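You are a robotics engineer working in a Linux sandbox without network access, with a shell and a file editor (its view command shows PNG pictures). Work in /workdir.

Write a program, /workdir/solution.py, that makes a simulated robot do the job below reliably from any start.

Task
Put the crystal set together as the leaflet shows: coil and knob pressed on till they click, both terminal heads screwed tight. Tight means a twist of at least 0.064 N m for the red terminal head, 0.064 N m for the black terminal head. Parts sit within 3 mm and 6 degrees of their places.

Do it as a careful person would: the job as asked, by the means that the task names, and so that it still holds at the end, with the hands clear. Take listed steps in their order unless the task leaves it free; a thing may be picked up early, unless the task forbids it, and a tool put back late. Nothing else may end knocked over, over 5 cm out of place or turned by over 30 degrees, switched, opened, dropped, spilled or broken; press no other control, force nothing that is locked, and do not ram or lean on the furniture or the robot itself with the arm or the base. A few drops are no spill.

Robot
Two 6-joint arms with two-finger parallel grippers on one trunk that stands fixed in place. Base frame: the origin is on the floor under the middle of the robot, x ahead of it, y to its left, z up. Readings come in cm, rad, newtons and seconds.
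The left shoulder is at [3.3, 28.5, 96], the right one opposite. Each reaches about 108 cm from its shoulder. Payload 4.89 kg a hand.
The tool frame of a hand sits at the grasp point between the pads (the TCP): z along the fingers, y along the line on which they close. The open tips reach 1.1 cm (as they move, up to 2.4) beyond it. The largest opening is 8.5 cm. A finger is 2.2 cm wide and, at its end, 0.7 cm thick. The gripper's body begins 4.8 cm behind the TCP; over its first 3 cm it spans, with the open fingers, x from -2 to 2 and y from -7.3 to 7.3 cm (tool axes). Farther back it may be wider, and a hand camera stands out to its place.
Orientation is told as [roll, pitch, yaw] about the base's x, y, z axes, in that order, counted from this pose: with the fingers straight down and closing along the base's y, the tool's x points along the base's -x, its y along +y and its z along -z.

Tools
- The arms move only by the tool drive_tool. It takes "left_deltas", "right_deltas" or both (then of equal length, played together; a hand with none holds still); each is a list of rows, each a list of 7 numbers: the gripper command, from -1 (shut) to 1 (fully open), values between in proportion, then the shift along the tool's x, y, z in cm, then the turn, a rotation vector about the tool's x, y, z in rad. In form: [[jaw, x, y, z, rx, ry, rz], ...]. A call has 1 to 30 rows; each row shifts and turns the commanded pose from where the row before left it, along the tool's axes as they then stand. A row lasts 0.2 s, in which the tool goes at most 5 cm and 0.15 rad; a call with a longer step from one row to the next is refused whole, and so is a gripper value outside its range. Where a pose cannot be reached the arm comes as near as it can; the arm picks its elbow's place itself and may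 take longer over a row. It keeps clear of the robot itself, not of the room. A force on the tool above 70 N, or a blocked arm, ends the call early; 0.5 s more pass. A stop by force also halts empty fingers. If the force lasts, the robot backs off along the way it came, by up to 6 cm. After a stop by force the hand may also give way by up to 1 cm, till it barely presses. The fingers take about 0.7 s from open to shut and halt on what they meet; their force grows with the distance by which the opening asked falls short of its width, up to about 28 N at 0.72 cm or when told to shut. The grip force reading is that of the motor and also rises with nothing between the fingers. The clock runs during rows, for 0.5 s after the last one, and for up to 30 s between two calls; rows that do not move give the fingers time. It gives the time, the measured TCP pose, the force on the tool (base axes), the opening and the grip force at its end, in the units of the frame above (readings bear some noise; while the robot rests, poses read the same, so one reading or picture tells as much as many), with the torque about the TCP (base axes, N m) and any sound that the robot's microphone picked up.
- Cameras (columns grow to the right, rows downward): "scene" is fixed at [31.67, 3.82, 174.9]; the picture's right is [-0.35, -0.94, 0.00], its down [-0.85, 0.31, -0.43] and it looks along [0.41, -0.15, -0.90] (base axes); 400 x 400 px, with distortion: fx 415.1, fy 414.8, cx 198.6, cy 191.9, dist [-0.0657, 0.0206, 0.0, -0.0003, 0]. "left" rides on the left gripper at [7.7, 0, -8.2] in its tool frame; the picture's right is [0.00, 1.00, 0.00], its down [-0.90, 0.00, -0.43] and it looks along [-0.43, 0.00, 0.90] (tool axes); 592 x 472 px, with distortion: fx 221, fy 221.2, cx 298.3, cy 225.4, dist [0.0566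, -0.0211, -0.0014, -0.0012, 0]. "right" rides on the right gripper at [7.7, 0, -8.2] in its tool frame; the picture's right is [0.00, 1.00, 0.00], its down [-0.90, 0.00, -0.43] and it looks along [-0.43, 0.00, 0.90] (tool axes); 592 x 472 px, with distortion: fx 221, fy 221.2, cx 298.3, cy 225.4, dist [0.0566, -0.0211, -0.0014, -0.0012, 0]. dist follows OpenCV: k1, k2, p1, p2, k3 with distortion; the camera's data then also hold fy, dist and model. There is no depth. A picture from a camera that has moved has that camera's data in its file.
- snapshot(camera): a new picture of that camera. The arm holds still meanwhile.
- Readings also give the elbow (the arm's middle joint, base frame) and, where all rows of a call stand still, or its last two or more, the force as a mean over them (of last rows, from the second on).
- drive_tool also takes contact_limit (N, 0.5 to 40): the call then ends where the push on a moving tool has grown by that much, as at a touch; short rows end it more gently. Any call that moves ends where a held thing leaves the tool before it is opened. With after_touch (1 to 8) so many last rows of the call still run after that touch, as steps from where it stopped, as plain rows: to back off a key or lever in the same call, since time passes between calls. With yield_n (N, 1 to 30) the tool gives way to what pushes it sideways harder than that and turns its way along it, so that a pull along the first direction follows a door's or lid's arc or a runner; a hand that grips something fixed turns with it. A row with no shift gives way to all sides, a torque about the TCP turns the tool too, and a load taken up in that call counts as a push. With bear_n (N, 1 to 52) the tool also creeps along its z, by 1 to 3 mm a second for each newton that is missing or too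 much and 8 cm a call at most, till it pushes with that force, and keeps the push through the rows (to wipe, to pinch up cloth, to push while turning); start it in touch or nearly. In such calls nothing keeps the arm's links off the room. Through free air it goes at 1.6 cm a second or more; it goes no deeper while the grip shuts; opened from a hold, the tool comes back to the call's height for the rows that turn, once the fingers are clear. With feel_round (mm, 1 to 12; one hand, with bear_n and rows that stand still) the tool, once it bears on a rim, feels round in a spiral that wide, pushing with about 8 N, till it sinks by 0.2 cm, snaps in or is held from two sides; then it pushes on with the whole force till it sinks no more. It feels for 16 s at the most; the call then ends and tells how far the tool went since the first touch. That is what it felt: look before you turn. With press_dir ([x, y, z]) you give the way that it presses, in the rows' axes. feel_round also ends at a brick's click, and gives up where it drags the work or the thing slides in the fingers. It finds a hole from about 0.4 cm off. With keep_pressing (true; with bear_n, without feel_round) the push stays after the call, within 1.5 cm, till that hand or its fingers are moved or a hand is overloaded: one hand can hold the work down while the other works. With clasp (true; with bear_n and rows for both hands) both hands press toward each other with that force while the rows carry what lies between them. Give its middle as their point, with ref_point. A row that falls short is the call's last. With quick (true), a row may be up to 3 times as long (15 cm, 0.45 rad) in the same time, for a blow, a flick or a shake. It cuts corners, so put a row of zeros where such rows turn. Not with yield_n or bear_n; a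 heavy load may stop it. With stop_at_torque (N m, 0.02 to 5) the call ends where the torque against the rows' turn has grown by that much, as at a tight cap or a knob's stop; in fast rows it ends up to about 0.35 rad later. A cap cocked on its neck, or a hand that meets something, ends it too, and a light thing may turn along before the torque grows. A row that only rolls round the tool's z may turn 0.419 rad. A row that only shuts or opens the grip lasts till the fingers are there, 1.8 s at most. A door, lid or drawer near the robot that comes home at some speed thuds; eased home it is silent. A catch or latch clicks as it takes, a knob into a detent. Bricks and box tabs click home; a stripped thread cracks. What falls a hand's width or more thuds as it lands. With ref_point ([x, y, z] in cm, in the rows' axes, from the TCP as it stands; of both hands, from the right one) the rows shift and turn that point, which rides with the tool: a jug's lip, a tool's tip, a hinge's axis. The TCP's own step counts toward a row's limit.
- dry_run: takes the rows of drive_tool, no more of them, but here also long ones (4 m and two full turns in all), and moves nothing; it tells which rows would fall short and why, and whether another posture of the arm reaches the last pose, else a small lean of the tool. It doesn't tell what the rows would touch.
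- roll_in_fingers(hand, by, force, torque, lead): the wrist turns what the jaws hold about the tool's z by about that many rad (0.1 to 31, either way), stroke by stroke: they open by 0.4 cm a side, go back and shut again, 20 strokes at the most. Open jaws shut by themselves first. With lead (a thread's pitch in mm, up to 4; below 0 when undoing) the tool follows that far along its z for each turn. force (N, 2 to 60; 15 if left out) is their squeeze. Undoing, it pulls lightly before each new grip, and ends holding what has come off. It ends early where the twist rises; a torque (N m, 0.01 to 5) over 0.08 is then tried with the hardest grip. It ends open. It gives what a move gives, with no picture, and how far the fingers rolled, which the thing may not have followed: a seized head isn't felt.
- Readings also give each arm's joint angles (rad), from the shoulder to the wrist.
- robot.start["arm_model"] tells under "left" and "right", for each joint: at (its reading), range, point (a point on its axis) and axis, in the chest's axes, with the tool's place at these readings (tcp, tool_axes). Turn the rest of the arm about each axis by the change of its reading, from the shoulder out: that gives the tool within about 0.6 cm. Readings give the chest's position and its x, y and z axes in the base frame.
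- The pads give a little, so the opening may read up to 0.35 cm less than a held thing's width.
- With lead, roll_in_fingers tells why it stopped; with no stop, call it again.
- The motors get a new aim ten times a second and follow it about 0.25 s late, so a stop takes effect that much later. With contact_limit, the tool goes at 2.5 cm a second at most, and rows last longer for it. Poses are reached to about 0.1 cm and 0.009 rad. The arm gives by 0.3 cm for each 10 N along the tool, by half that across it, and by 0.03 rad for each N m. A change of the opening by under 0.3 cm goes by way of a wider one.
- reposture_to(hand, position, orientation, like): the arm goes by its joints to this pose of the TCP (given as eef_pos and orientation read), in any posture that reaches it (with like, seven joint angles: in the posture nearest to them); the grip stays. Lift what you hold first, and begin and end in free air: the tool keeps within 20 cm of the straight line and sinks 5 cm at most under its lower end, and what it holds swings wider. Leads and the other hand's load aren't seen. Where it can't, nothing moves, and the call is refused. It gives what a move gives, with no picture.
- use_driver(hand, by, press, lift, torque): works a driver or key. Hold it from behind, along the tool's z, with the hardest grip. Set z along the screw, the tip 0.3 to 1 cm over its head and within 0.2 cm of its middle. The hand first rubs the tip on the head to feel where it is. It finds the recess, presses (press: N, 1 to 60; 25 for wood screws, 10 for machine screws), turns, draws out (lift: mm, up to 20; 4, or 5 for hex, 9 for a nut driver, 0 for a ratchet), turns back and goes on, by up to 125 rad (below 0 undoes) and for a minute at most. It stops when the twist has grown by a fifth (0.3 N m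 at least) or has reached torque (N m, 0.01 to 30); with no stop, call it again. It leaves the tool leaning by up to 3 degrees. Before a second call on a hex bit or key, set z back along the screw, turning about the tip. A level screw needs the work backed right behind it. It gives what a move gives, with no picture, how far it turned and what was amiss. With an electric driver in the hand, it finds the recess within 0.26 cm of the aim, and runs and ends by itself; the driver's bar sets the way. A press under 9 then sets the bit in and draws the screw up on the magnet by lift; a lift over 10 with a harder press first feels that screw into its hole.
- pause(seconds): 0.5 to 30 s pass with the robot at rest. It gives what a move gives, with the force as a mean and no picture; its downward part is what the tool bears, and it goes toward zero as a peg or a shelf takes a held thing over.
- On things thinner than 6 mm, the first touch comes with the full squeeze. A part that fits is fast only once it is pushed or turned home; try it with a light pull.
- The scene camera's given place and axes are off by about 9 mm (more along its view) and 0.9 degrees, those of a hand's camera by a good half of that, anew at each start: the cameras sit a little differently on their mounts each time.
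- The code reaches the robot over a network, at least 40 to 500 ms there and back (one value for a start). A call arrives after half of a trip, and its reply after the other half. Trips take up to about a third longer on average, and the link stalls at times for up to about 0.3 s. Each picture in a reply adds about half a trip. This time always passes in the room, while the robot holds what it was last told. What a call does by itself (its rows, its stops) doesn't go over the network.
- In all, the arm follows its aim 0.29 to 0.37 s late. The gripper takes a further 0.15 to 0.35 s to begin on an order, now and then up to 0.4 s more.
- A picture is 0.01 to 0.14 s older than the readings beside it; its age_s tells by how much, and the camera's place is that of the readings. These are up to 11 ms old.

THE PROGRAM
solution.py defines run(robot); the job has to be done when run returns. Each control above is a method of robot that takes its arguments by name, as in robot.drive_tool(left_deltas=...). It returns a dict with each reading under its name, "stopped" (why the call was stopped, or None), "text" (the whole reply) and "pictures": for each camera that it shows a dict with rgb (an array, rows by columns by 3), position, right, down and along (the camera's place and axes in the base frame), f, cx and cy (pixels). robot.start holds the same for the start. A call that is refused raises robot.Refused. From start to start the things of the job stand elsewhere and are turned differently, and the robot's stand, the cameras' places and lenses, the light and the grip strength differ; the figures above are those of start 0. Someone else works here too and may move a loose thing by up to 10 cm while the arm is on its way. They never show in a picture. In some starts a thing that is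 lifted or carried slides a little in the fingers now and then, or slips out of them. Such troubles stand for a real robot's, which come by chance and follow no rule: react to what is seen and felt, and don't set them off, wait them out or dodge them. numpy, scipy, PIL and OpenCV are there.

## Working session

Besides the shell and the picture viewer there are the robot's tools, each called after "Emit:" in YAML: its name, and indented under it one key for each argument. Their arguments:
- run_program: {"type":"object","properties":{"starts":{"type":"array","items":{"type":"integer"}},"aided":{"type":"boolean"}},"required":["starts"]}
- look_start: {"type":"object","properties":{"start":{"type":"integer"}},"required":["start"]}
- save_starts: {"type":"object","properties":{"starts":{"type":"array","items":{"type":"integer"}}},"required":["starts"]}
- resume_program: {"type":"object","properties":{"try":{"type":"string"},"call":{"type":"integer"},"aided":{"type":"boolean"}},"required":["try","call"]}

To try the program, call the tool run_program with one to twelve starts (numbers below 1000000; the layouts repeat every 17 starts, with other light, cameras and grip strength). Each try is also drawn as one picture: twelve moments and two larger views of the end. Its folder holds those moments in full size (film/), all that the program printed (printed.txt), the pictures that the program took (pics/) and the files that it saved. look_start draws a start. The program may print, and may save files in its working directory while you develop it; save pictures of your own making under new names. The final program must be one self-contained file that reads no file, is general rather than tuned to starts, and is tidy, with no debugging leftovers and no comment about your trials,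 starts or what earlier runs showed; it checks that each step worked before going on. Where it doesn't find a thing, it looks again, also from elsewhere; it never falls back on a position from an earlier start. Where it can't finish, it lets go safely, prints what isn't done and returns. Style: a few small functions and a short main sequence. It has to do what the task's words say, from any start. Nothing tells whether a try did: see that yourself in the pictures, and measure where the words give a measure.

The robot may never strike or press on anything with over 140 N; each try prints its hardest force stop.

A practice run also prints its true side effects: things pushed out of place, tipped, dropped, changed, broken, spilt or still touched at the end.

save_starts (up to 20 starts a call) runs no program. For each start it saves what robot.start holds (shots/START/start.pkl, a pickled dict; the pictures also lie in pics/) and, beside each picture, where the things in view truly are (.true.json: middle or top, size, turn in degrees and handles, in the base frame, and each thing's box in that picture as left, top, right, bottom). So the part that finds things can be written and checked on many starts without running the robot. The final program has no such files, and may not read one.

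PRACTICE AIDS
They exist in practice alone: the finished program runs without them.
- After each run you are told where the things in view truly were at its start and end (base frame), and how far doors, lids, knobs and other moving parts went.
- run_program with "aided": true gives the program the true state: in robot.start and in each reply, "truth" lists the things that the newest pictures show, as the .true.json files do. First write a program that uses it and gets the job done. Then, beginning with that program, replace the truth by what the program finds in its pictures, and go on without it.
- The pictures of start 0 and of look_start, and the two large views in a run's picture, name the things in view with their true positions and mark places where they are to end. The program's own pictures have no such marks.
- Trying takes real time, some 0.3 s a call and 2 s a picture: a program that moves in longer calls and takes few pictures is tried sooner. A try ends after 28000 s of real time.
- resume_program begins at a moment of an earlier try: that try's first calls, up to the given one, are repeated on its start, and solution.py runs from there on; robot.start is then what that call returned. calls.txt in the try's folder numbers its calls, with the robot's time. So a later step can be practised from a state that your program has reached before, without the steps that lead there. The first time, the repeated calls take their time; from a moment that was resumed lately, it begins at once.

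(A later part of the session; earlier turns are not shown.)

```bash
cd /workdir/my; cat kit.py find.py
```

```text
# ---------------------------------------------------------------- the kit

TABLE_Z, BOARD_Z, PANEL_Z = 74.0, 75.1, 79.6
BOARD_HALF, BASE_HALF = np.array([28.0, 16.5]), np.array([9.5, 6.8])
SEAT, RED_POST, BLACK_POST, SHAFT, SOCKET = (-5.2, 1.8), (-6.8, -4.4), (6.8, -4.4), (0.8, -2.8), (3.78, 3.8)
BOARD = Shape(marks=[rectangle(*BOARD_HALF, BOARD_Z)])
BASE = Shape(marks=[
    rectangle(*BASE_HALF, 79.15), rectangle(8.9, 6.2, PANEL_Z), rectangle(1.77, 0.98, 81.4, *SOCKET),
    ring(1.9, 79.9, *SEAT), ring(1.14, 80.6, *SEAT), ring(0.82, 80.6, *SEAT),
    ring(1.1, 80.0, *RED_POST), ring(1.1, 80.0, *BLACK_POST), ring(0.62, 80.27, *SHAFT),
    ring(0.23, 81.4, SOCKET[0] - 0.95, SOCKET[1]), ring(0.23, 81.4, SOCKET[0] + 0.95, SOCKET[1])])


@dataclass(eq=False)
class Part:
    """A loose part. Its frame has its origin at the foot and z pointing to the top."""
    name: str
    shape: Shape
    height: float
    rim: tuple              # radius and height of the circle by which it is sought
    colour: object          # test for its colour inside that circle
    width: float            # between the fingers
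    band: tuple             # the heights between which it may be held
    home: tuple             # its foot's place on the base when it is put on
    depth: float            # how far it slides into its seat
    click_force: float = 0  # the push that makes it click
    holder: tuple = ()      # its foot's place on the board, if it needs a holder to stand


HEAD_SHAPE = Shape([(0.92, 0), (0.92, 1.42), (0.72, 1.63)], [ring(0.3, 0)])
PLUG_EDGES = [rectangle(1.55, 0.67, z, y=-3.6)[::2] for z in (-0.74, 0.74)]
COIL_SHAPE = Shape([(2.98, -0.68), (2.98, 0.68)], [ring(1.68, -0.68), ring(1.68, 0.68), *PLUG_EDGES],
                   frame=Pose([0, 0, 5.82], turn("x", np.pi / 2)))
CAP_SHAPE = Shape([(0.05, 0), (0.05, 1.1), (1.2, 1.1), (1.2, 1.8), (1.6, 1.8), (1.6, 2.55), (0.65, 2.7), (0.65, 4.15)])
RED_HEAD = Part("red terminal head", HEAD_SHAPE, 1.6, (0.9, 1.4), tint(-20, 18, (0.25, 1)),
                1.87, (0, 1.42), (*RED_POST, 80.9), 0.6)
BLACK_HEAD = Part("black terminal head", HEAD_SHAPE, 1.6, (0.9, 1.4), tint(0, 360, (0, 0.4), (0, 0.45)),
                  1.87, (0, 1.42), (*BLACK_POST, 80.9), 0.6)
KNOB = Part("knob", Shape([(2.6, 0), (2.6, 0.15), (1.5, 0.47), (1.5, 1.9)]), 2.0, (2.6, 0.15),
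            tint(25, 80, (0.03, 0.6), (0.3, 1)), 3.0, (0.47, 1.9), (*SHAFT, 80.3), 1.0, click_force=14)
CUP = Part("crystal cup", Shape([(0.68, 0), (0.68, 2.0), (0.39, 2.05), (0.1, 2.35)]), 2.35, (0.68, 2.0),
           tint(0, 360, (0, 0.35)), 1.4, (0, 2.0), (*SEAT, 79.7), 0.9)
TUBE = Part("glass tube", Shape([(1.55, 0), (1.55, 4.03)], [ring(1.3, 4.03)], glass=True), 4.0, (1.55, 4.03),
            tint(20, 230, (0, 0.7), (0.15, 1)), 3.09, (0, 4.0), (*SEAT, 79.9), 0.7)
CAP = Part("whisker cap", CAP_SHAPE, 4.2, (1.6, 2.5), tint(20, 65, (0.12, 1), (0.25, 1)),
           1.3, (2.7, 4.15), (*SEAT, 82.1), 0.7, holder=(-17.5, 4.1, 75.9))
COIL = Part("coil", COIL_SHAPE, 8.8, (2.98, 0.0), tint(85, 140, (0.35, 1)),
            1.37, (7.5, 8.8), (*SOCKET, 79.9), 1.5, click_force=22, holder=(17.5, 5.15, 75.4))
HEADS = (RED_HEAD, BLACK_HEAD)
LEAFLET_ORDER = (RED_HEAD, BLACK_HEAD, KNOB, CUP, TUBE, CAP, COIL)
THREAD_LENGTH, THREAD_TURN, RING_WIDTH = 0.5, 42.0, 5.97


# ---------------------------------------------------------------- finding things

SLIDING = np.array([1.0, 1.0, 0.0, 0.0, 0.0, 0.1])
LOOSE = np.array([0.5, 0.5, 0.3, 0.3, 0.3, 0.3])
FINELY = (4, 3, 2, 2, 1.5, 1.5)
CELL = 0.15


def best_overlay(evidence, points, template, yaws):
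    """The most evidence that a template (a function of its own x and y) gathers, and its frame there."""
    reach = np.arange(-35, 36) * np.linalg.norm(points[0, 1] - points[0, 0])
    options = []
    for yaw in yaws:
        local = grid(reach, reach, 0) @ turn("z", yaw)
        kernel = template(local[..., 0], local[..., 1]).astype(np.float32)
        match = cv2.filter2D(evidence.astype(np.float32), -1, kernel, borderType=cv2.BORDER_CONSTANT)
        options.append((match.max(), Pose(points.reshape(-1, 3)[match.argmax()] * [1, 1, 0], turn("z", yaw))))
    return max(options, key=itemgetter(0))


def find_board(views):
    """The teal board's frame, with y pointing away from the robot; None if too little of it shows."""
    points = grid(np.arange(10.0, 130.0), np.arange(-90.0, 90.0), BOARD_Z)
    teal = mean_over(views, points, TEAL) > 0.25
    area, board = best_overlay(teal, points, lambda x, y: (abs(x) < BOARD_HALF[0]) & (abs(y) < BOARD_HALF[1]),
                               np.arange(0, np.pi, 0.035))
    if area < 0.45 * 4 * BOARD_HALF.prod():
        return None
    return board if board.R[:, 1] @ board.p > 0 else board.turned(np.pi)


def base_template(x, y):
    """Where the base shows wood, brass or red (above 0), and where not."""
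    rim = np.maximum(abs(x) - BASE_HALF[0], abs(y) - BASE_HALF[1]) + 0.2
    spots = (np.hypot(x - SEAT[0], y - SEAT[1]) < 2) | (np.hypot(x - RED_POST[0], y - RED_POST[1]) < 1.3)
    return np.where((abs(rim) < 0.6) | spots, 1.0, -0.3 * (rim < 2))


def find_base(views, board):
    """A rough frame for the base; None if it does not show."""
    points = grid(np.arange(-42, 42, 0.4), np.arange(-42, 42, 0.4), PANEL_Z) + board.p
    warm = (beyond(board, BOARD_HALF, points) < 4) * mean_over(views, points, tint(-20, 60, (0.4, 1), (0.15, 1)))
    score, base = best_overlay(warm, points, base_template, np.arange(0, 2 * np.pi, 0.06))
    return base if score > 40 else None


def fit_base(rough, views, cover, mount_freedom):
    """The base's pose and the mount of the views' camera that agree best with them, and how well."""
    mount, options = views[0].mount.copy(), []
    for shift, turned in product(around(1.0), (0.0, -0.08, 0.08)):
        guess = rough.shifted(shift).turned(turned)
        base = fit(BASE, guess, views, SLIDING, (14, 10, 8, 6, 4, 3, 2, 1.5, 1.5), cover, mount_freedom)
        options.append((support(BASE, base, views, cover), base, views[0].mount.copy()))
        views[0].mount[:] = mount
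    return max(options, key=itemgetter(0))


def around(distance):
    return distance * np.array([[0, 0, 0], [1, 0, 0], [0, 1, 0], [-1, 0, 0], [0, -1, 0]])


def beyond(frame, half, points):
    """How far points lie outside a rectangle, seen from above."""
    return (abs(frame.inverse().apply(points)[..., :2]) - half).max(-1)


def roundness(picture, radius):
    """For each cell of a picture from above: how much of a circle round it is an edge."""
    picture = np.log(picture + 30)
    dx, dy = (cv2.Sobel(picture, cv2.CV_32F, *order) / 8 for order in ((1, 0), (0, 1)))
    xx, xy, yy = (dx * dx).sum(2), (dx * dy).sum(2), (dy * dy).sum(2)
    total = 0.0
    for angle in np.arange(8) * np.pi / 8:
        energy = ((xx - yy) * math.cos(2 * angle) + 2 * xy * math.sin(2 * angle)).clip(0)
        edge = cv2.dilate(energy / (energy + 0.04 ** 2), np.ones((2, 2)))
        shift = np.round(radius / CELL * np.array([math.sin(angle), math.cos(angle)])).astype(int)
        total = total + np.roll(edge, shift, (0, 1)) + np.roll(edge, -shift, (0, 1))
    return total / 16


def likely_spots(part, views, board, base):
    """The places on and round the board that look most like the part, best first, each with its likeness."""
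    points = board.apply(grid(np.arange(-33, 33, CELL), np.arange(-25, 21, CELL), 0))
    on_base, on_board = beyond(base, BASE_HALF, points) < 0, beyond(board, BOARD_HALF, points) < 0
    radius, height = part.rim[0], part.rim[1] + part.shape.frame.p[2]

    def likeness(picture):
        share = cv2.blur(part.colour(picture).astype(np.float32), (int(1.4 * radius / CELL),) * 2)
        return 2 * share if part is COIL else share * roundness(picture, radius)

    on_top = part.holder[2] if part.holder else BOARD_Z
    floors = ((on_top, on_board & ~on_base), (TABLE_Z, ~on_board & ~on_base), (PANEL_Z, 0.5 * on_base))
    heat = sum(region * mean_over(views, points + UP * (floor + height), likeness) for floor, region in floors)
    heat = cv2.GaussianBlur(heat, (0, 0), 1)
    peaks = np.flatnonzero(heat == ndimage.maximum_filter(heat, 15))
    peaks = peaks[np.argsort(-heat.flat[peaks])][:12]
    return list(zip(points.reshape(-1, 3)[peaks], heat.flat[peaks]))


def body(part):
    """Points on the outside of a part, in its own frame."""
    return np.vstack([part.shape.frame.apply(part.shape.sharp[:, :3]), [0, 0, 0]])


def middle(part, pose):
    return pose.apply([0, 0, part.shape.frame.p[2] or part.height / 2])


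def resting(part, spot, floor, R=np.eye(3)):
    """The part with these axes, its middle over the spot and its lowest point on the floor."""
    pose = Pose([0, 0, 0], R)
    return Pose([*(spot - middle(part, pose))[:2], floor - pose.apply(body(part))[:, 2].min()], R)


def colour_share(part, pose, views):
    """The share of the part's top that shows no other colour than its own."""
    radius, height = part.rim
    points = (pose @ part.shape.frame).apply(ring(0.75 * radius, 0.9 * height)[:, :3])
    return 1 - mean_over(views, points, lambda colours: ~part.colour(colours)).mean()


def shows_bore(pose, views):
    """Whether the upper face of a standing terminal head has the dark bore in its middle."""
    brightness = [mean_over(views, pose.apply(ring(radius, 1.6)[:, :3]), lambda colours: colours.max(-1)).mean()
                  for radius in (0.1, 0.55)]
    return brightness[0] < 0.72 * brightness[1]


def best_fit(part, guesses, views, freedom, cover):
    """Fits each guessed pose, then the best ones more finely, then poses next to the very best."""
    def ranked(poses, windows):
        fits = [fit(part.shape, pose, views, freedom, windows, cover) for pose in poses]
        return sorted(((support(part.shape, pose, views, cover), pose) for pose in fits), key=itemgetter(0), reverse=True)

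    _, best = ranked([pose for _, pose in ranked(guesses, (7, 5, 3))[:4]], FINELY[1:])[0]
    return ranked([best.shifted(shift) for shift in around(0.4)], FINELY)[0]


def standing_pose(part, footings, views, cover):
    """Score and pose of the part if it stands upright, or upside down, near one of these frames."""
    score, pose = best_fit(part, footings, views, SLIDING, cover)
    if part in HEADS and shows_bore(pose, views):
        return best_fit(part, [resting(part, pose.p, pose.p[2], turn("x", np.pi))], views, SLIDING, cover)
    return score, pose


def fallen_pose(part, spot, floors, views, cover, last=()):
    """Score and pose of the part if it leans or lies near the spot, or near the last pose known."""
    yaws = np.arange(0, 2 * np.pi, np.pi / (12 if part is COIL else 6))
    guesses = [pose for pose in last if abs(pose.tilt - np.pi / 2) < 0.01] or [
        resting(part, spot, floor, turn("z", yaw) @ turn("x", tilt))
        for floor, tilt, yaw in product(floors, (0.3, 0.75, 1.2, np.pi / 2), yaws)]
    score, pose = best_fit(part, guesses, views, LOOSE, cover)
    if part is COIL:
        return score, pose
    level = turn("z", math.atan2(pose.R[0, 2], -pose.R[1, 2]))
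    if abs(pose.tilt - np.pi / 2) > 0.2 or part is CAP:
        return score, Pose(pose.p, level @ turn("x", pose.tilt))
    lying = [resting(part, middle(part, pose), floor, level @ turn("x", np.pi / 2)) for floor in floors]
    return score, min(lying, key=lambda one: abs(one.p[2] - pose.p[2]))


def nearest_views(views, point, count=4):
    """The views that show the point, or else those nearest to it."""
    return sorted(views, key=lambda view: (not view.shows(view.project(point)), np.linalg.norm(view.camera.p - point)))[:count]
```

```bash
cd /workdir/my; cat room.py plan.py
```

```text
# ---------------------------------------------------------------- keeping clear

Block = namedtuple("Block", "x y yaw half_x half_y top radius")


def block(frame, x, y, half_x, half_y, top, radius=0.0):
    """An upright box with rounded corners that reaches down to the floor."""
    return Block(*frame.apply([x, y, 0])[:2], frame.yaw, half_x, half_y, top, radius)


def surroundings(board):
    """Table, board and holders, and room left for whatever stands behind the board and at its ends."""
    blocks = [block(board, 0, 0, 90, 90, TABLE_Z), block(board, 0, 0, *BOARD_HALF, BOARD_Z),
              block(board, *CAP.holder[:2], 0, 0, 77.7, 1.9), block(board, *COIL.holder[:2], 3.0, 1.3, 77.0)]
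    blocks += [block(board, 0, y + 30, 90, 30, top) for y, top in ((18.5, 80), (22, 87), (26, 94), (30, 101))]
    return blocks + [block(board, x, 10, 30, 33, top) for x, top in ((-59.7, 79.5), (-66, 90), (59.2, 79))]


def base_blocks(base):
    studs = ((SEAT, 79.9, 1.9), (SEAT, 80.6, 1.15), (SHAFT, 81.3, 0.6), (RED_POST, 80.0, 1.1), (RED_POST, 81.5, 0.3),
             (BLACK_POST, 80.0, 1.1), (BLACK_POST, 81.5, 0.3))
    return [block(base, 0, 0, *BASE_HALF, PANEL_Z), block(base, *SOCKET, 1.8, 1.0, 81.4),
            *(block(base, *spot, 0, 0, top, radius) for spot, top, radius in studs)]


def part_block(part, pose):
    frame = Pose(middle(part, pose) * [1, 1, 0], turn("z", pose.yaw))
    half_x, half_y, top = abs((frame.inverse() @ pose).apply(body(part))).max(0)
    radius = min(half_x, half_y) if pose.tilt < 0.1 else 0.0
    return block(frame, 0, 0, half_x - radius, half_y - radius, top, radius)


def distances(points, blocks):
    """Distance of each point (rows) from each block (columns)."""
    x, y, yaw, half_x, half_y, top, radius = np.transpose(blocks)
    dx, dy, dz = points[:, :1] - x, points[:, 1:2] - y, points[:, 2:] - top
    u = abs(dx * np.cos(yaw) + dy * np.sin(yaw)) - half_x
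    v = abs(dy * np.cos(yaw) - dx * np.sin(yaw)) - half_y
    beside = np.hypot(u.clip(0), v.clip(0)) + np.maximum(u, v).clip(None, 0) - radius
    return np.hypot(beside.clip(0), dz.clip(0)) + np.maximum(beside, dz).clip(None, 0)


@lru_cache
def hand_shape(gap):
    """Points on the gripper and its camera in tool axes, each with the room that it must keep."""
    tip, half = tip_length(gap), gap / 2
    finger = [(half + y, tip - z) for y, z in ((0, 0), (0.7, 0), (1.35, 0.7), (0, 2), (1.35, 2))]
    links = [(half + 1.4, tip - 3.8), *np.linspace((half + 3.3, tip - 4.2), (7.4, -6.5), 4)]
    palm = [(0, -4.8), (1.5, -4.8), (3, -4.8), (4.5, -4.8), (7.4, -7.8), (7.4, -9)]
    points = [(x * width, y, z, room) for x in (-1, 0, 1)
              for outline, width, room in ((finger, 1.1, 0.05), (links, 1.6, 0.5), (palm, 2.0, 0.6)) for y, z in outline]
    points += [(x, y, z, 0.8) for y in (0, 2) for x, z in ((6.7, -8.9), (8.6, -8.1), (10.2, -10.8), (-3.2, -8), (-5.6, -8))]
    points += [(0, 0, z, 4.7) for z in (-12, -16, -20)]
    return np.unique(np.vstack([points, np.multiply(points, [1, -1, 1, 1])]), axis=0)


def clearances(side, tool, gap, blocks, load=()):
    """The room that hand, wrist and load (points in tool axes) have to spare at each block."""
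    shape = hand_shape(gap)
    points = np.vstack([tool.apply(np.vstack([shape[:, :3], *load])), posture(side, tool).housings])
    margins = np.r_[shape[:, 3], np.zeros(len(load)), 7, 7, 7]
    return (distances(points, blocks) - margins[:, None]).min(0)


def route(side, start, goal, gap, blocks, load=()):
    """Poses that lead up, across and down, no higher than needed."""
    for level in np.arange(min(start.p[2], goal.p[2], 111), 112, 1.5):
        ends = [within_reach(side, pose.shifted(UP * max(level - pose.p[2], 0))) for pose in (start, goal)]
        across = sweep(side, *ends, step=1.5)
        if all(clearances(side, pose, gap, blocks, load).min() > 1.5 for pose in [ends[0]] + across):
            break
    legs = zip([start] + ends, ends + [goal])
    return [pose for a, b in legs if np.abs(a.step_to(b)).max() > 1e-4 for pose in sweep(side, a, b)] + [goal]


def hidden(target, tool, blocks):
    """Whether something stands between the hand's camera and the target."""
    sight = target + np.arange(3.0, 14)[:, None] * unit(tool.apply(HAND_CAMERA.p) - target)
    return distances(sight, blocks).min() < 1.2


def viewpoint(side, target, yaw, slant, distance, gap, blocks):
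    """A tool pose from which the hand's camera sees the target, from near that yaw, lean and distance."""
    options = []
    for turned, lean in product(np.arange(-3, 3.1, 0.3), np.arange(-0.45, 0.65, 0.15)):
        R = tool_axes(yaw + turned, lean)
        wanted = Pose(target - R @ (HAND_CAMERA.p + distance * unit(np.array([-0.3, 0, 1]))), R)
        tool = within_reach(side, wanted)
        if abs(posture(side, tool).wrist_angle) < WRIST_RANGE and clearances(side, tool, gap, blocks).min() > 1.5:
            cost = abs(turned) + 1.5 * abs(lean - slant) + 0.2 * np.linalg.norm(tool.p - wanted.p)
            options.append((cost + 1.5 * hidden(target, tool, blocks), tool))
    if not options:
        raise Trouble("there is no room to look")
    return min(options, key=itemgetter(0))[1]


# ---------------------------------------------------------------- choosing grips

HOVER, OPENING, SLOW_TURN = 3.2, 1.2, 0.7
LEANS = (0.0, 0.2, 0.4, 0.55, 0.7, -0.2, -0.4, -0.6, -0.8, -0.95)
TURNS = np.arange(24) * np.pi / 12

Grip = namedtuple("Grip", "cost tool width")
Move = namedtuple("Move", "cost side grip turned goal")


def grip_at(cost, height, R, width, beyond_axis=0.0, across=0.0):
    """A grip, in the part's frame, whose finger tips end that far beyond a point of the part's axis."""
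    return Grip(cost, Pose(UP * height - R @ [across, 0, tip_length(width) - beyond_axis], R), width)


def round_grips(part):
    """Grips on a round part; the longer the line along which the pads touch it, the better."""
    low, high = part.band
    for lean, across, lift in product(LEANS, (0.55, 0.0, -0.4), (0.2, 0.5, 1.1, 1.5)):
        slant = abs(math.sin(lean))
        height = low + lift + (1.1 - across) * slant
        touch = min(high - height, (1.1 + across) / max(slant, 0.3))
        if touch > 0.35 and (lean or not across):
            yield grip_at(3 / touch, height, tool_axes(0, lean), part.width, across=across * np.sign(lean))


def coil_grips():
    """Grips on the two faces of the coil's top or across its ring; one that lies flat is taken with the pads' corners."""
    centre = COIL_SHAPE.frame.p[2]
    for lean in LEANS:
        yield grip_at(0.0, 8.15, tool_axes(0, lean), COIL.width, beyond_axis=2.0)
        for roll, deep in product((0.0, 0.25, -0.25, 0.5, -0.5), (1.2, 0.0)):
            yield grip_at(4.0 - 3 * deep, centre, tool_axes(np.pi / 2, lean, roll), RING_WIDTH, beyond_axis=deep)
        corner = (0.45 * math.cos(lean) - 1.1) * np.sign(lean)
        yield grip_at(6.0, centre, tool_axes(np.pi / 2, lean), RING_WIDTH, 0.45 * abs(math.sin(lean)), corner)


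def grips(part):
    """Grips from the side of the part's top, the best first."""
    return sorted(coil_grips() if part is COIL else round_grips(part), key=itemgetter(0))


def laying_grips(part):
    """Grips from the side or from the foot, with which a part can only be laid down."""
    if part is COIL:
        return [grip_at(2.0, COIL_SHAPE.frame.p[2], tool_axes(np.pi / 2, np.pi / 2), RING_WIDTH, beyond_axis=0.45)]
    flip = Pose(UP * part.height, turn("x", np.pi))
    crosswise = [grip_at(2.0, np.mean(part.band), tool_axes(0, lean), part.width, beyond_axis=0.3 * part.width)
                 for lean in (np.pi / 2, 1.2, -1.2, 1.9)]
    return crosswise + [grip._replace(tool=flip @ grip.tool) for grip in grips(part)]


def turns(part):
    """The turns about its axis that leave a part as it is."""
    return (0.0, np.pi) if part is COIL else TURNS


def effort(side, tool, width, blocks):
    """How awkward it is to come down to this tool pose and work the fingers there; infinite if it cannot be done."""
    if not reaches(side, tool.shifted(UP * HOVER)):
        return np.inf
    arm, room = posture(side, tool), clearances(side, tool, width + OPENING, blocks)
    if room.min() < 0 or clearances(side, tool, width, blocks).min() < 0:
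        return np.inf
    strain = 3 * (1 + tool.R[2, 2]) + 0.1 * abs(arm.wrist_angle) + 0.3 * max(arm.length - 77, 0)
    return strain + np.exp(-room / 0.5).sum() + 1.5 * hidden(tool.apply(2 * UP), tool.shifted(UP * HOVER), blocks)


def best_move(part, source, goals, ways, hands, blocks):
    """The easiest move to one of the goals with one of the ways to grip, or None. hands gives the cost of each."""
    best = Move(np.inf, None, None, None, None)
    for grip, side in product(ways if goals else (), hands):
        cost = grip.cost + hands[side]
        if cost < best.cost:
            taking, turned = min((effort(side, source.turned(t) @ grip.tool, grip.width, blocks), t) for t in turns(part))
            if cost + taking < best.cost:
                putting, goal = best_goal(side, grip, goals, blocks)
                best = min(best, Move(cost + taking + putting, side, grip, turned, goal), key=itemgetter(0))
    return best if best.side else None


def best_goal(side, grip, goals, blocks):
    return min(((effort(side, goal @ grip.tool, grip.width, blocks), goal) for goal in goals), key=itemgetter(0))


def free_spots(part, near, board, blocks):
    """Three free spots of the board that both hands reach well."""
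    spots = board.apply(grid(np.arange(-22, 23, 4.0), np.arange(-11.5, 10, 3.5), BOARD_Z).reshape(-1, 3))
    room = distances(spots, [one for one in blocks if one.top > BOARD_Z]).min(1) - part.rim[0]
    stretch = np.max([np.linalg.norm(spots - shoulder, axis=1) for shoulder in SHOULDER.values()], 0)
    merit = np.minimum(room, 6) - 0.15 * stretch.clip(88) - 0.05 * np.linalg.norm(spots - near, axis=1)
    return spots[np.argsort(-merit)[:3]]


def standing_goals(part, spots):
    return [resting(part, spot, BOARD_Z, turn("z", yaw)) for spot, yaw in product(spots, TURNS)]


def lying_goals(part, spots, blocks):
    """Lying poses from which a hand can take the part by its top, to stand it up."""
    low_grips = [grip for grip in grips(part) if grip.tool.tilt < np.pi - 0.6]
    flat = turn("x" if part is COIL else "y", np.pi / 2)
    poses = [resting(part, spot, BOARD_Z, turn("z", yaw) @ flat) for spot, yaw in product(spots, TURNS)]
    poses = [pose for pose in poses if any(effort(side, pose.turned(t) @ grip.tool, grip.width, blocks) < 6
                                           for grip, side, t in product(low_grips, SHOULDER, (0, np.pi)))]
    return poses + [pose.turned(np.pi) for pose in poses]


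def best_strokes(head, pose, hands, blocks):
    """The hand, grip and range of angles with which a terminal head is turned in the longest strokes."""
    options = []
    angles = np.arange(0, 4 * np.pi, np.pi / 24)
    for side, lean in product(hands, LEANS[:5]):
        grip = next(grip for grip in grips(head) if np.allclose(grip.tool.R, tool_axes(0, lean)))
        tools = [pose.turned(angle) @ grip.tool for angle in angles[:48]]
        free = [reaches(side, tool) and clearances(side, tool, grip.width + OPENING, blocks).min() > 0.4 for tool in tools]
        for run_of_angles, in ndimage.find_objects(ndimage.label(free * 2)[0]):
            low, high = angles[run_of_angles][[0, -1]]
            if high - low > SLOW_TURN:
                options.append(((high - low - 0.3) * (1 - 0.2 * hands[side] - 0.5 * lean), side, grip, low, high))
    if not options:
        raise Trouble(f"no hand can turn the {head.name}")
    return max(options, key=itemgetter(0))[1:]
```

```bash
cd /workdir/my; cat cell.py job.py
```

```text
# ---------------------------------------------------------------- the robot at the table

PARKED = {"left": Pose([35, 52, 112], FINGERS_DOWN), "right": Pose([35, -52, 112], FINGERS_DOWN)}


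class Cell:
    """The robot and what it knows of the things on the table. One arm works, the other stays parked."""

    def __init__(self, robot):
        self.robot = robot
        self.arms = {side: Arm(robot, side) for side in SHOULDER}
        self.arm = self.arms["right"]
        self.mounts = {camera: np.zeros(6) for camera in ("scene", *SHOULDER)}
        self.calibrated = set()
        self.board = self.base = None
        self.loose = {}      # the last known pose of each part that is not yet in its place
        self.fitted = []     # the parts seen in their places
        self.fast = set()    # those that have clicked or are screwed tight
        self.misses = []     # parts and the spots where they were sought in vain
        self.surveys = 0
        self.held = self.grip = None
        self.sitting = None  # the held part's pose in tool axes, as the camera showed it

    def home(self, part, screwed=False):
        screwed = part in HEADS and (screwed or part in self.fast)
        return self.base @ Pose(part.home - UP * THREAD_LENGTH * screwed)

    def places(self, but=None):
        places = {**self.loose, **{part: self.home(part) for part in self.fitted}}
        return {part: pose for part, pose in places.items() if part not in (but, self.held)}

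    def blocks(self, but=None):
        """What is in the hand's way; until the things are found, all the room that they may take."""
        if self.board is None:
            return [block(Pose([0, 0, 0]), 120, 0, 50, 99, 95.0)]
        if not self.loose and not self.fitted:
            return surroundings(self.board) + [block(self.board, 0, 0, *BOARD_HALF, 82.0), part_block(COIL, self.board @ Pose(COIL.holder))]
        parts = [part_block(part, pose) for part, pose in self.places(but).items()]
        return surroundings(self.board) + base_blocks(self.base) + parts

    def cover(self, but=None):
        """The shapes that may hide something from the camera."""
        held = [(self.held.shape, self.held_pose)] if self.held else []
        return [(part.shape, pose) for part, pose in self.places(but).items()] + held

    @property
    def held_pose(self):
        return self.arm.tool @ self.grip.tool.inverse()

    @property
    def hands(self):
        """What it costs to use each hand. Where an arm is parked over the board, the other has no room to work."""
        over = [side for side in SHOULDER if beyond(self.board, BOARD_HALF, PARKED[side].p) < 12]
        return {side: 0.0 if side == self.arm.side else 1.0 for side in over or SHOULDER}

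    def heading(self, point):
        x, y, _ = point - SHOULDER[self.arm.side]
        return math.atan2(y, x)

    def travel(self, goal, gap=None, tolerance=1.5):
        """Takes the hand to the goal, high enough to pass over loose parts wherever they are."""
        arm = self.arm
        load = self.grip.tool.inverse().apply(body(self.held)) if self.held else ()
        blocks = self.blocks() + [block(Pose([0, 0, 0]), 0, 0, 199, 199, BOARD_Z + TUBE.height)]
        poses = route(arm.side, arm.aim, goal, gap or arm.gap_asked, blocks, load)
        if arm.drive(poses, gap):
            raise Trouble(arm.reply["stopped"])
        if np.linalg.norm(arm.tool.p - goal.p) > tolerance:
            raise Trouble("the arm did not get there")

    def park(self):
        self.travel(PARKED[self.arm.side])

    def snapshot(self):
        side = self.arm.side
        return View(self.robot.snapshot(camera=side)["pictures"][side], self.mounts[side], self.arm.gap)

    def look(self, target, yaw, distance, but=None, slant=0.0):
        tool = viewpoint(self.arm.side, target, yaw, slant, distance, self.arm.gap_asked, self.blocks(but))
        self.travel(tool, tolerance=15)
        return self.snapshot()


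# ---------------------------------------------------------------- looking

SURVEY = ((18, -11, 0.0), (0, -11, 0.0), (-18, -11, 0.0), (-18, 8, -0.8), (0, 8, 0.0), (18, 8, 0.8))
SEARCH_ORDER = (RED_HEAD, COIL, KNOB, CAP, BLACK_HEAD, CUP, TUBE)
BASE_SEEN, PART_SURE, PART_SEEN = 0.45, 0.55, 0.42


def get_bearings(cell):
    """Finds the board and parks both arms. If the board does not show at first, it looks again with the arms away."""
    views = [View(picture, cell.mounts[camera], None if camera == "scene" else FULL_GAP)
             for camera, picture in cell.robot.start["pictures"].items()]
    for side in SHOULDER:
        cell.arm = cell.arms[side]
        cell.park()
    views.append(View(cell.robot.snapshot(camera="scene")["pictures"]["scene"], cell.mounts["scene"]))
    cell.board = find_board(views)
    for y in (-35, 0, 25):
        if cell.board is None:
            cell.travel(Pose([60, y, 115], tool_axes(0, 0.5)))
            views.append(cell.snapshot())
            cell.board = find_board(views)
    if cell.board is None:
        raise Trouble("the board is not to be seen")
    if cell.arm.side not in cell.hands:
        cell.park()
        cell.arm = cell.arms["left"]


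def sight_base(cell, far_views=()):
    """Three close views fix the base's pose and, the first time, how this hand's camera is mounted."""
    centre, side = cell.base.p + UP * PANEL_Z, cell.arm.side
    views = [cell.look(centre, cell.heading(centre) + turned, far) for turned, far in ((1.4, 19), (0, 25), (-1.4, 19))]
    score, base, mount = fit_base(cell.base, [*views, *far_views], cell.cover(), float(side not in cell.calibrated))
    if score < BASE_SEEN:
        raise Trouble("the base is not where it was")
    cell.base, cell.mounts[side][:] = base, mount
    cell.calibrated.add(side)
    return views


def refit_base(cell, views):
    """Corrects the base's pose from close views."""
    base = fit(BASE, cell.base, views, SLIDING / 3, (6, 4, 3, 2, 1.5, 1.5), cell.cover())
    if support(BASE, base, views, cell.cover()) < BASE_SEEN - 0.1:
        raise Trouble("the base is not where it was")
    cell.base = base


def use_hand(cell, side):
    if side != cell.arm.side:
        cell.park()
        cell.arm = cell.arms[side]
    if side not in cell.calibrated:
        sight_base(cell)


def floors(cell, spot):
    """The heights on which a thing may rest near this spot."""
    on_base, on_board = beyond(cell.base, BASE_HALF, spot), beyond(cell.board, BOARD_HALF, spot)
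    levels = ((PANEL_Z, on_base < 0.5), (BOARD_Z, on_base > -0.5 and on_board < 1), (TABLE_Z, on_board > -1))
    return [height for height, possible in levels if possible]


def footings(cell, part, spot):
    """The frames near this spot in which the part may stand: its place, its holder and the floors."""
    seats = [cell.home(part), cell.home(part, screwed=True)] + ([cell.board @ Pose(part.holder)] if part.holder else [])
    return [seat for seat in seats if np.linalg.norm((seat.p - spot)[:2]) < 3] + [
        Pose([*spot[:2], floor], cell.board.R) for floor in floors(cell, spot)]


def survey(cell):
    """Looks over the whole board, each time from other sides, and finds the base and the loose parts."""
    yaw = cell.board.yaw + np.pi / 2 + (0.0, -0.7, 0.7)[cell.surveys % 3]
    cell.surveys += 1
    cell.arm.rise(max(BOARD_Z + 16 - cell.arm.aim.p[2], 0))
    cell.arm.set_gap(FULL_GAP)
    views = [cell.look(cell.board.apply([x, y, BOARD_Z]), yaw + turned, 26) for x, y, turned in SURVEY]
    base = find_base(views, cell.board)
    if base is None:
        raise Trouble("the base is not to be seen")
    cell.base = base
    sight_base(cell, nearest_views(views, base.p + UP * PANEL_Z, 2))
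    cell.board = fit(BOARD, find_board(views) or cell.board, views, SLIDING, (6, 4, 3, 2))
    cell.loose = {part: pose for part, pose in cell.loose.items() if still_there(cell, part, pose, views)}
    for part in SEARCH_ORDER:
        if part not in cell.places():
            cell.loose[part] = likeliest_pose(cell, part, views)


def resight(cell, part, pose, views):
    """How well the views bear out the part's edges and its colour close to this pose, and its pose there."""
    cover = cell.cover(part)
    pose = fit(part.shape, pose, views, SLIDING * [0.2, 0.2, 0, 0, 0, 0], FINELY, cover)
    return support(part.shape, pose, views, cover), colour_share(part, pose, views), pose


def still_there(cell, part, pose, views):
    edges, colour, _ = resight(cell, part, pose, nearest_views(views, pose.p))
    return edges > PART_SEEN - 0.08 and colour > 0.4


def likeliest_pose(cell, part, views):
    """Where the part most likely is, of the spots that no other part takes; fallen, if it plainly stands on none."""
    taken = [part_block(other, pose) for other, pose in cell.places().items()]
    spots = []
    for spot, likeness in likely_spots(part, views, cell.board, cell.base):
        misses = sum(other is part and np.linalg.norm((spot - missed)[:2]) < 1.5 for other, missed in cell.misses)
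        if not taken or distances(spot[None], taken).min() > 0.5:
            spots.append((likeness - 0.3 * misses, spot, nearest_views(views, spot + UP * BOARD_Z)))
    spots, cover = sorted(spots, key=itemgetter(0), reverse=True)[:5], cell.cover()
    if not spots:
        raise Trouble(f"the {part.name} is not to be seen")
    options = [(likeness, *standing_pose(part, footings(cell, part, spot), near, cover)) for likeness, spot, near in spots]
    if max(score for _, score, _ in options) < PART_SEEN:
        options += [(likeness, *fallen_pose(part, spot, floors(cell, spot), near, cover)) for likeness, spot, near in spots]
    return max(options, key=lambda option: option[0] + 2 * option[1])[2]


def at_home(cell, part, pose):
    """Whether this pose is the part's place. Parts whose fit is heard or felt need only be seen near it."""
    x, y, z = middle(part, pose) - middle(part, cell.home(part))
    off = math.hypot(x, y, max(z, 0))
    return off < 0.9 and pose.tilt < 0.2 if part in cell.fast or part.click_force else off < 0.3 and pose.tilt < 0.1


def examine(cell, part):
    """Looks closely at a part from two sides, or from five if it does not plainly stand upright."""
    spot = middle(part, cell.loose[part])
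    heading = cell.heading(spot)
    views = [cell.look(spot, heading + turned, 19, part) for turned in (-0.7, 0.8)]
    if beyond(cell.base, BASE_HALF, spot) < 0:
        refit_base(cell, views)
    frames, cover = footings(cell, part, spot), cell.cover(part)
    score, pose = standing_pose(part, frames, views, cover)
    if score < (PART_SEEN if at_home(cell, part, pose) else PART_SURE):
        views += [cell.look(spot, heading + turned, 20, part, slant=0.45) for turned in (2.2, 0.0, -2.2)]
        fallen_score, fallen = fallen_pose(part, spot, floors(cell, spot), views, cover, [cell.loose[part]])
        score, pose = standing_pose(part, frames, views, cover)
        if fallen_score > score + 0.05:
            score, pose = fallen_score, fallen
    if score + 0.08 * at_home(cell, part, pose) < PART_SEEN or colour_share(part, pose, views) < 0.4:
        cell.misses.append((part, spot))
        raise Trouble(f"the {part.name} is not where it was expected")
    cell.loose[part] = pose


# ---------------------------------------------------------------- handling parts

SETTLING = np.array([0.12, 0.08, 0.12, 0.01, 0.05, 0.01])


def plan(cell, part):
    """The move that takes the part home, or else one that stands it on a free spot, or lays it there, or None."""
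    source, blocks = cell.loose[part], cell.blocks(part)
    spots = free_spots(part, source.p, cell.board, blocks)
    homes = [cell.home(part).turned(t) for t in turns(part)] if source.tilt < 0.08 or part.holder else []
    move = best_move(part, source, homes, grips(part), cell.hands, blocks)
    if not move and not part.holder:
        move = best_move(part, source, standing_goals(part, spots), grips(part), cell.hands, blocks)
    if not move and source.tilt > 1:
        move = best_move(part, source, lying_goals(part, spots, blocks), laying_grips(part), cell.hands, blocks)
    return move


def check_held(cell, part, width):
    if abs(cell.arm.gap - width) > 0.3:
        cell.held = None
        raise Trouble(f"the {part.name} is not in the hand")


def confirm(cell, part):
    """A last look at the part from over it, unless something hides it."""
    if not hidden(middle(part, cell.loose[part]), cell.arm.tool, cell.blocks(part)):
        edges, colour, cell.loose[part] = resight(cell, part, cell.loose[part], [cell.snapshot()])
        if min(edges, colour) < 0.3:
            raise Trouble(f"the {part.name} has been moved")


def grasp(cell, part, move):
    """Closes the fingers on the part and notes how it sits between them."""
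    arm, grip = cell.arm, move.grip
    cell.travel((cell.loose[part].turned(move.turned) @ grip.tool).shifted(UP * HOVER), grip.width + OPENING)
    confirm(cell, part)
    tool = cell.loose[part].turned(move.turned) @ grip.tool
    if arm.go(tool.shifted(UP * 1.0), step=1.0, contact_limit=8) or arm.go(tool, step=0.5, still=1, contact_limit=8):
        raise Trouble(f"something is in the way of the {part.name}")
    landed = tool.step_to(arm.tool) * [1, 0, 1, 0, 0, 0]
    arm.set_gap(0)
    cell.held, cell.grip = part, grip._replace(tool=grip.tool.stepped(landed))
    check_held(cell, part, grip.width)
    view = cell.snapshot()
    cell.sitting = fit(part.shape, cell.grip.tool.inverse(), [view.within(view.tool)], SETTLING, FINELY)


def notice_slide(cell, view):
    """Corrects the grip if the view shows that the part has slid down between the pads; the tall coil also swings."""
    down, swings = view.tool.R.T @ -UP, cell.held is COIL
    pads = Pose([0, 0, 1.4], turn("y", math.atan2(down[0], down[2])))
    shape, views = cell.held.shape.placed(pads.inverse() @ cell.sitting), [view.within(view.tool @ pads)]
    guesses = [Pose(UP * drop, turn("y", swings * drop * swing)) for drop, swing in product((0, 0.4, 0.8), (0, -0.2, 0.2))]
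    slides = [fit(shape, guess, views, [0.03, 0.02, 0.4, 0, 0.05 * swings, 0], FINELY) for guess in guesses]
    score, slide = max(((support(shape, slide, views), slide) for slide in slides), key=itemgetter(0))
    if slide.p[2] > 0.15 and score > support(shape, guesses[0], views) + 0.08:
        slide = pads @ slide @ pads.inverse()
        cell.grip, cell.sitting = cell.grip._replace(tool=cell.grip.tool @ slide.inverse()), slide @ cell.sitting


def carry(cell, goal):
    """Brings the held part over its goal and looks how it sits in the fingers. Returns that view."""
    cell.arm.rise(HOVER)
    cell.travel((goal @ cell.grip.tool).shifted(UP * HOVER))
    check_held(cell, cell.held, cell.grip.width)
    view = cell.snapshot()
    notice_slide(cell, view)
    return view


def lower(cell, goal, depth=0.0):
    """Lowers the held part till it bears; if it stops on the rim of a hole, it feels round. Returns how far it is left too high."""
    arm, tool = cell.arm, goal @ cell.grip.tool
    above = tool.shifted(UP * (depth + 0.4))
    if not arm.go(above, step=1.0, still=1, contact_limit=8):
        arm.go(above, still=1)
        arm.go(tool, step=0.15, still=1, touching=True, contact_limit=6)
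    arm.press(5, [arm.aim] * 8)
    if depth and arm.tool.p[2] - tool.p[2] > depth - 0.35:
        arm.press(8, [arm.aim] * 2, feel_round=5)
    return arm.tool.p[2] - tool.p[2]


def release(cell, pose):
    part = cell.held
    cell.arm.set_gap(cell.grip.width + OPENING)
    cell.held, cell.loose[part] = None, pose
    cell.arm.rise(HOVER)


def set_down(cell, goal):
    carry(cell, goal)
    lower(cell, goal, cell.held.depth if cell.held.holder and goal.tilt < 0.1 else 0.0)
    release(cell, goal)


def insert(cell, goal):
    """Puts the held part into its place on the base and presses it on if it has to click."""
    arm, part = cell.arm, cell.held
    on_base = cell.base.inverse() @ goal
    refit_base(cell, [carry(cell, goal)])
    goal, arm.clicks = cell.base @ on_base, 0
    if lower(cell, goal, part.depth) > part.depth - 0.3 and not arm.clicks:
        raise Trouble(f"the {part.name} does not find its seat")
    check_held(cell, part, cell.grip.width)
    if part.click_force:
        press_home(cell)
    release(cell, goal)


def press_home(cell):
    """Presses the held part on; if it does not click, once more and harder, with a slight rocking."""
    arm, part = cell.arm, cell.held
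    arm.press(part.click_force, [arm.aim] * 10)
    if not arm.clicks:
        rocking = [arm.aim.shifted(shift) for shift in ring(0.2, 0)[:, :3]]
        arm.press(1.3 * part.click_force, 2 * rocking + [arm.aim] * 5)
    if arm.clicks:
        cell.fast.add(part)
    arm.press(2, [arm.aim] * 8)


def press_again(cell, goal):
    """Sets the held part straight, which sits in its place but has not clicked, and presses it on."""
    arm, tool = cell.arm, goal @ cell.grip.tool
    arm.clicks = 0
    arm.press(4, line(arm.aim, Pose([*tool.p[:2], arm.aim.p[2]], tool.R), step=0.1))
    press_home(cell)
    release(cell, goal)


def let_go(cell):
    """Frees the hand after trouble: a part that it still holds is set down, in its holder if it has one."""
    arm, part = cell.arm, cell.held
    if not part or abs(arm.gap - cell.grip.width) > 0.3:
        cell.held = None
        arm.set_gap(max(arm.gap_asked, min(arm.gap + OPENING, FULL_GAP)))
        return arm.rise(HOVER)
    blocks = cell.blocks()
    spots = free_spots(part, arm.tool.p, cell.board, blocks)
    if part.holder:
        goals = [cell.loose[part].turned(t) for t in turns(part)]
    else:
        goals = standing_goals(part, spots) if cell.grip.tool.tilt > 2.1 else lying_goals(part, spots, blocks)
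    set_down(cell, best_goal(arm.side, cell.grip, goals, blocks)[1])


# ---------------------------------------------------------------- the terminal heads

TIGHT = 0.11    # N m; the 0.064 asked for, with a margin for the noise of the readings


def angles_between(start, end, step):
    return np.linspace(start, end, math.ceil(abs(end - start) / step) + 1)


def stroke(cell, head, hold, start, end, step):
    """Turns the head with a light grip, as far as it runs freely. Returns whether the twist rose."""
    cell.arm.set_gap(head.width - 0.32)
    check_held(cell, head, head.width)
    return cell.arm.drive([hold(a) for a in angles_between(start, end, step)], touching=True, stop_at_torque=0.07)


def tighten(cell, head, hold, start):
    """Turns the head in small steps with a firm grip. Returns whether the twist measured has become enough."""
    arm, twists = cell.arm, [0.0]
    arm.set_gap(head.width - 0.7)
    for angle in angles_between(start, start - SLOW_TURN, 0.05)[1:]:
        arm.drive([hold(angle)], touching=True)
        twists.append(arm.twist(cell.home(head).p))
        if np.mean(twists[-2:]) > TIGHT:
            return True
    return False


def screw_tight(cell, head):
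    """Runs the head down its post stroke by stroke, then tightens it."""
    side, grip, low, high = best_strokes(head, Pose(cell.home(head, screwed=True).p), cell.hands, cell.blocks(head))
    use_hand(cell, side)
    arm, angle, step = cell.arm, (low + high) / 2, 0.39 if grip.tool.R[2, 2] < -0.999 else 0.14

    def hold(at):
        return Pose(cell.home(head, screwed=True).p).turned(at) @ grip.tool

    cell.travel(within_reach(side, hold(angle).shifted(UP * HOVER)), grip.width + OPENING)
    refit_base(cell, [cell.snapshot()])
    if arm.go(hold(angle), step=1.0, contact_limit=8):
        raise Trouble(f"something is in the way of the {head.name}")
    free_strokes, resists = math.ceil(THREAD_TURN / (high - low)), False
    for count in range(1, free_strokes + 8):
        arm.drive([hold(a) for a in angles_between(angle, high, step)])
        arm.go(hold(high))
        if resists and tighten(cell, head, hold, high):
            cell.fast.add(head)
            arm.set_gap(grip.width + OPENING)
            return arm.rise(HOVER)
        resists = stroke(cell, head, hold, high - SLOW_TURN * resists, low, step) or count >= free_strokes
        angle = (low + high) / 2 + wrap((arm.tool @ grip.tool.inverse()).yaw - (low + high) / 2)
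        arm.set_gap(grip.width + OPENING)
    raise Trouble(f"the {head.name} does not get tight")


# ---------------------------------------------------------------- the job

ATTEMPTS = 16


def move_on(cell, part, placed):
    """Takes the part to its place, or to where that is easier."""
    move = plan(cell, part)
    if not move:
        raise Trouble(f"no hand can take the {part.name}")
    use_hand(cell, move.side)
    grasp(cell, part, move)
    (press_again if placed else insert if np.isclose(move.goal.p[2], part.home[2]) else set_down)(cell, move.goal)


def advance(cell, part):
    """Looks at a part and takes the next step for it. Returns whether it is seen to be done."""
    if part not in cell.loose:
        survey(cell)
    move = not at_home(cell, part, cell.loose[part]) and plan(cell, part)
    use_hand(cell, move.side if move else cell.arm.side)
    examine(cell, part)
    placed = at_home(cell, part, cell.loose[part])
    if placed and part in HEADS and part not in cell.fast:
        screw_tight(cell, part)
    elif placed and (part in cell.fast or not part.click_force):
        return True
    else:
        move_on(cell, part, placed)
    return False


def put_on(cell, part):
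    troubled = False
    for _ in range(ATTEMPTS):
        try:
            if troubled:
                let_go(cell)
                cell.loose.pop(part, None)
                troubled = False
            if advance(cell, part):
                cell.fitted.append(part)
                del cell.loose[part]
                return
        except Trouble as trouble:
            print(f"Trying again: {trouble}.")
            troubled = True
    raise Trouble(f"the {part.name} could not be put on")


def look_over(cell):
    """Looks at the whole set. Returns the parts that no longer show in their places; the cup is hidden by then."""
    views = sight_base(cell)
    doubtful = [part for part in cell.fitted if part is not CUP and resight(cell, part, cell.home(part), views)[0] < 0.3]
    for part in doubtful:
        cell.fitted.remove(part)
        cell.loose[part] = cell.home(part)
    return doubtful


def run(robot):
    cell = Cell(robot)
    try:
        get_bearings(cell)
        for part in LEAFLET_ORDER:
            put_on(cell, part)
        for part in look_over(cell):
            put_on(cell, part)
        print("The crystal set is put together.")
    except (Trouble, robot.Refused) as trouble:
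        print(f"Stopped: {trouble}. Not done:", ", ".join(part.name for part in LEAFLET_ORDER if part not in cell.fitted))
        with suppress(Trouble, robot.Refused):
            let_go(cell)
    with suppress(Trouble, robot.Refused):
        cell.park()
```

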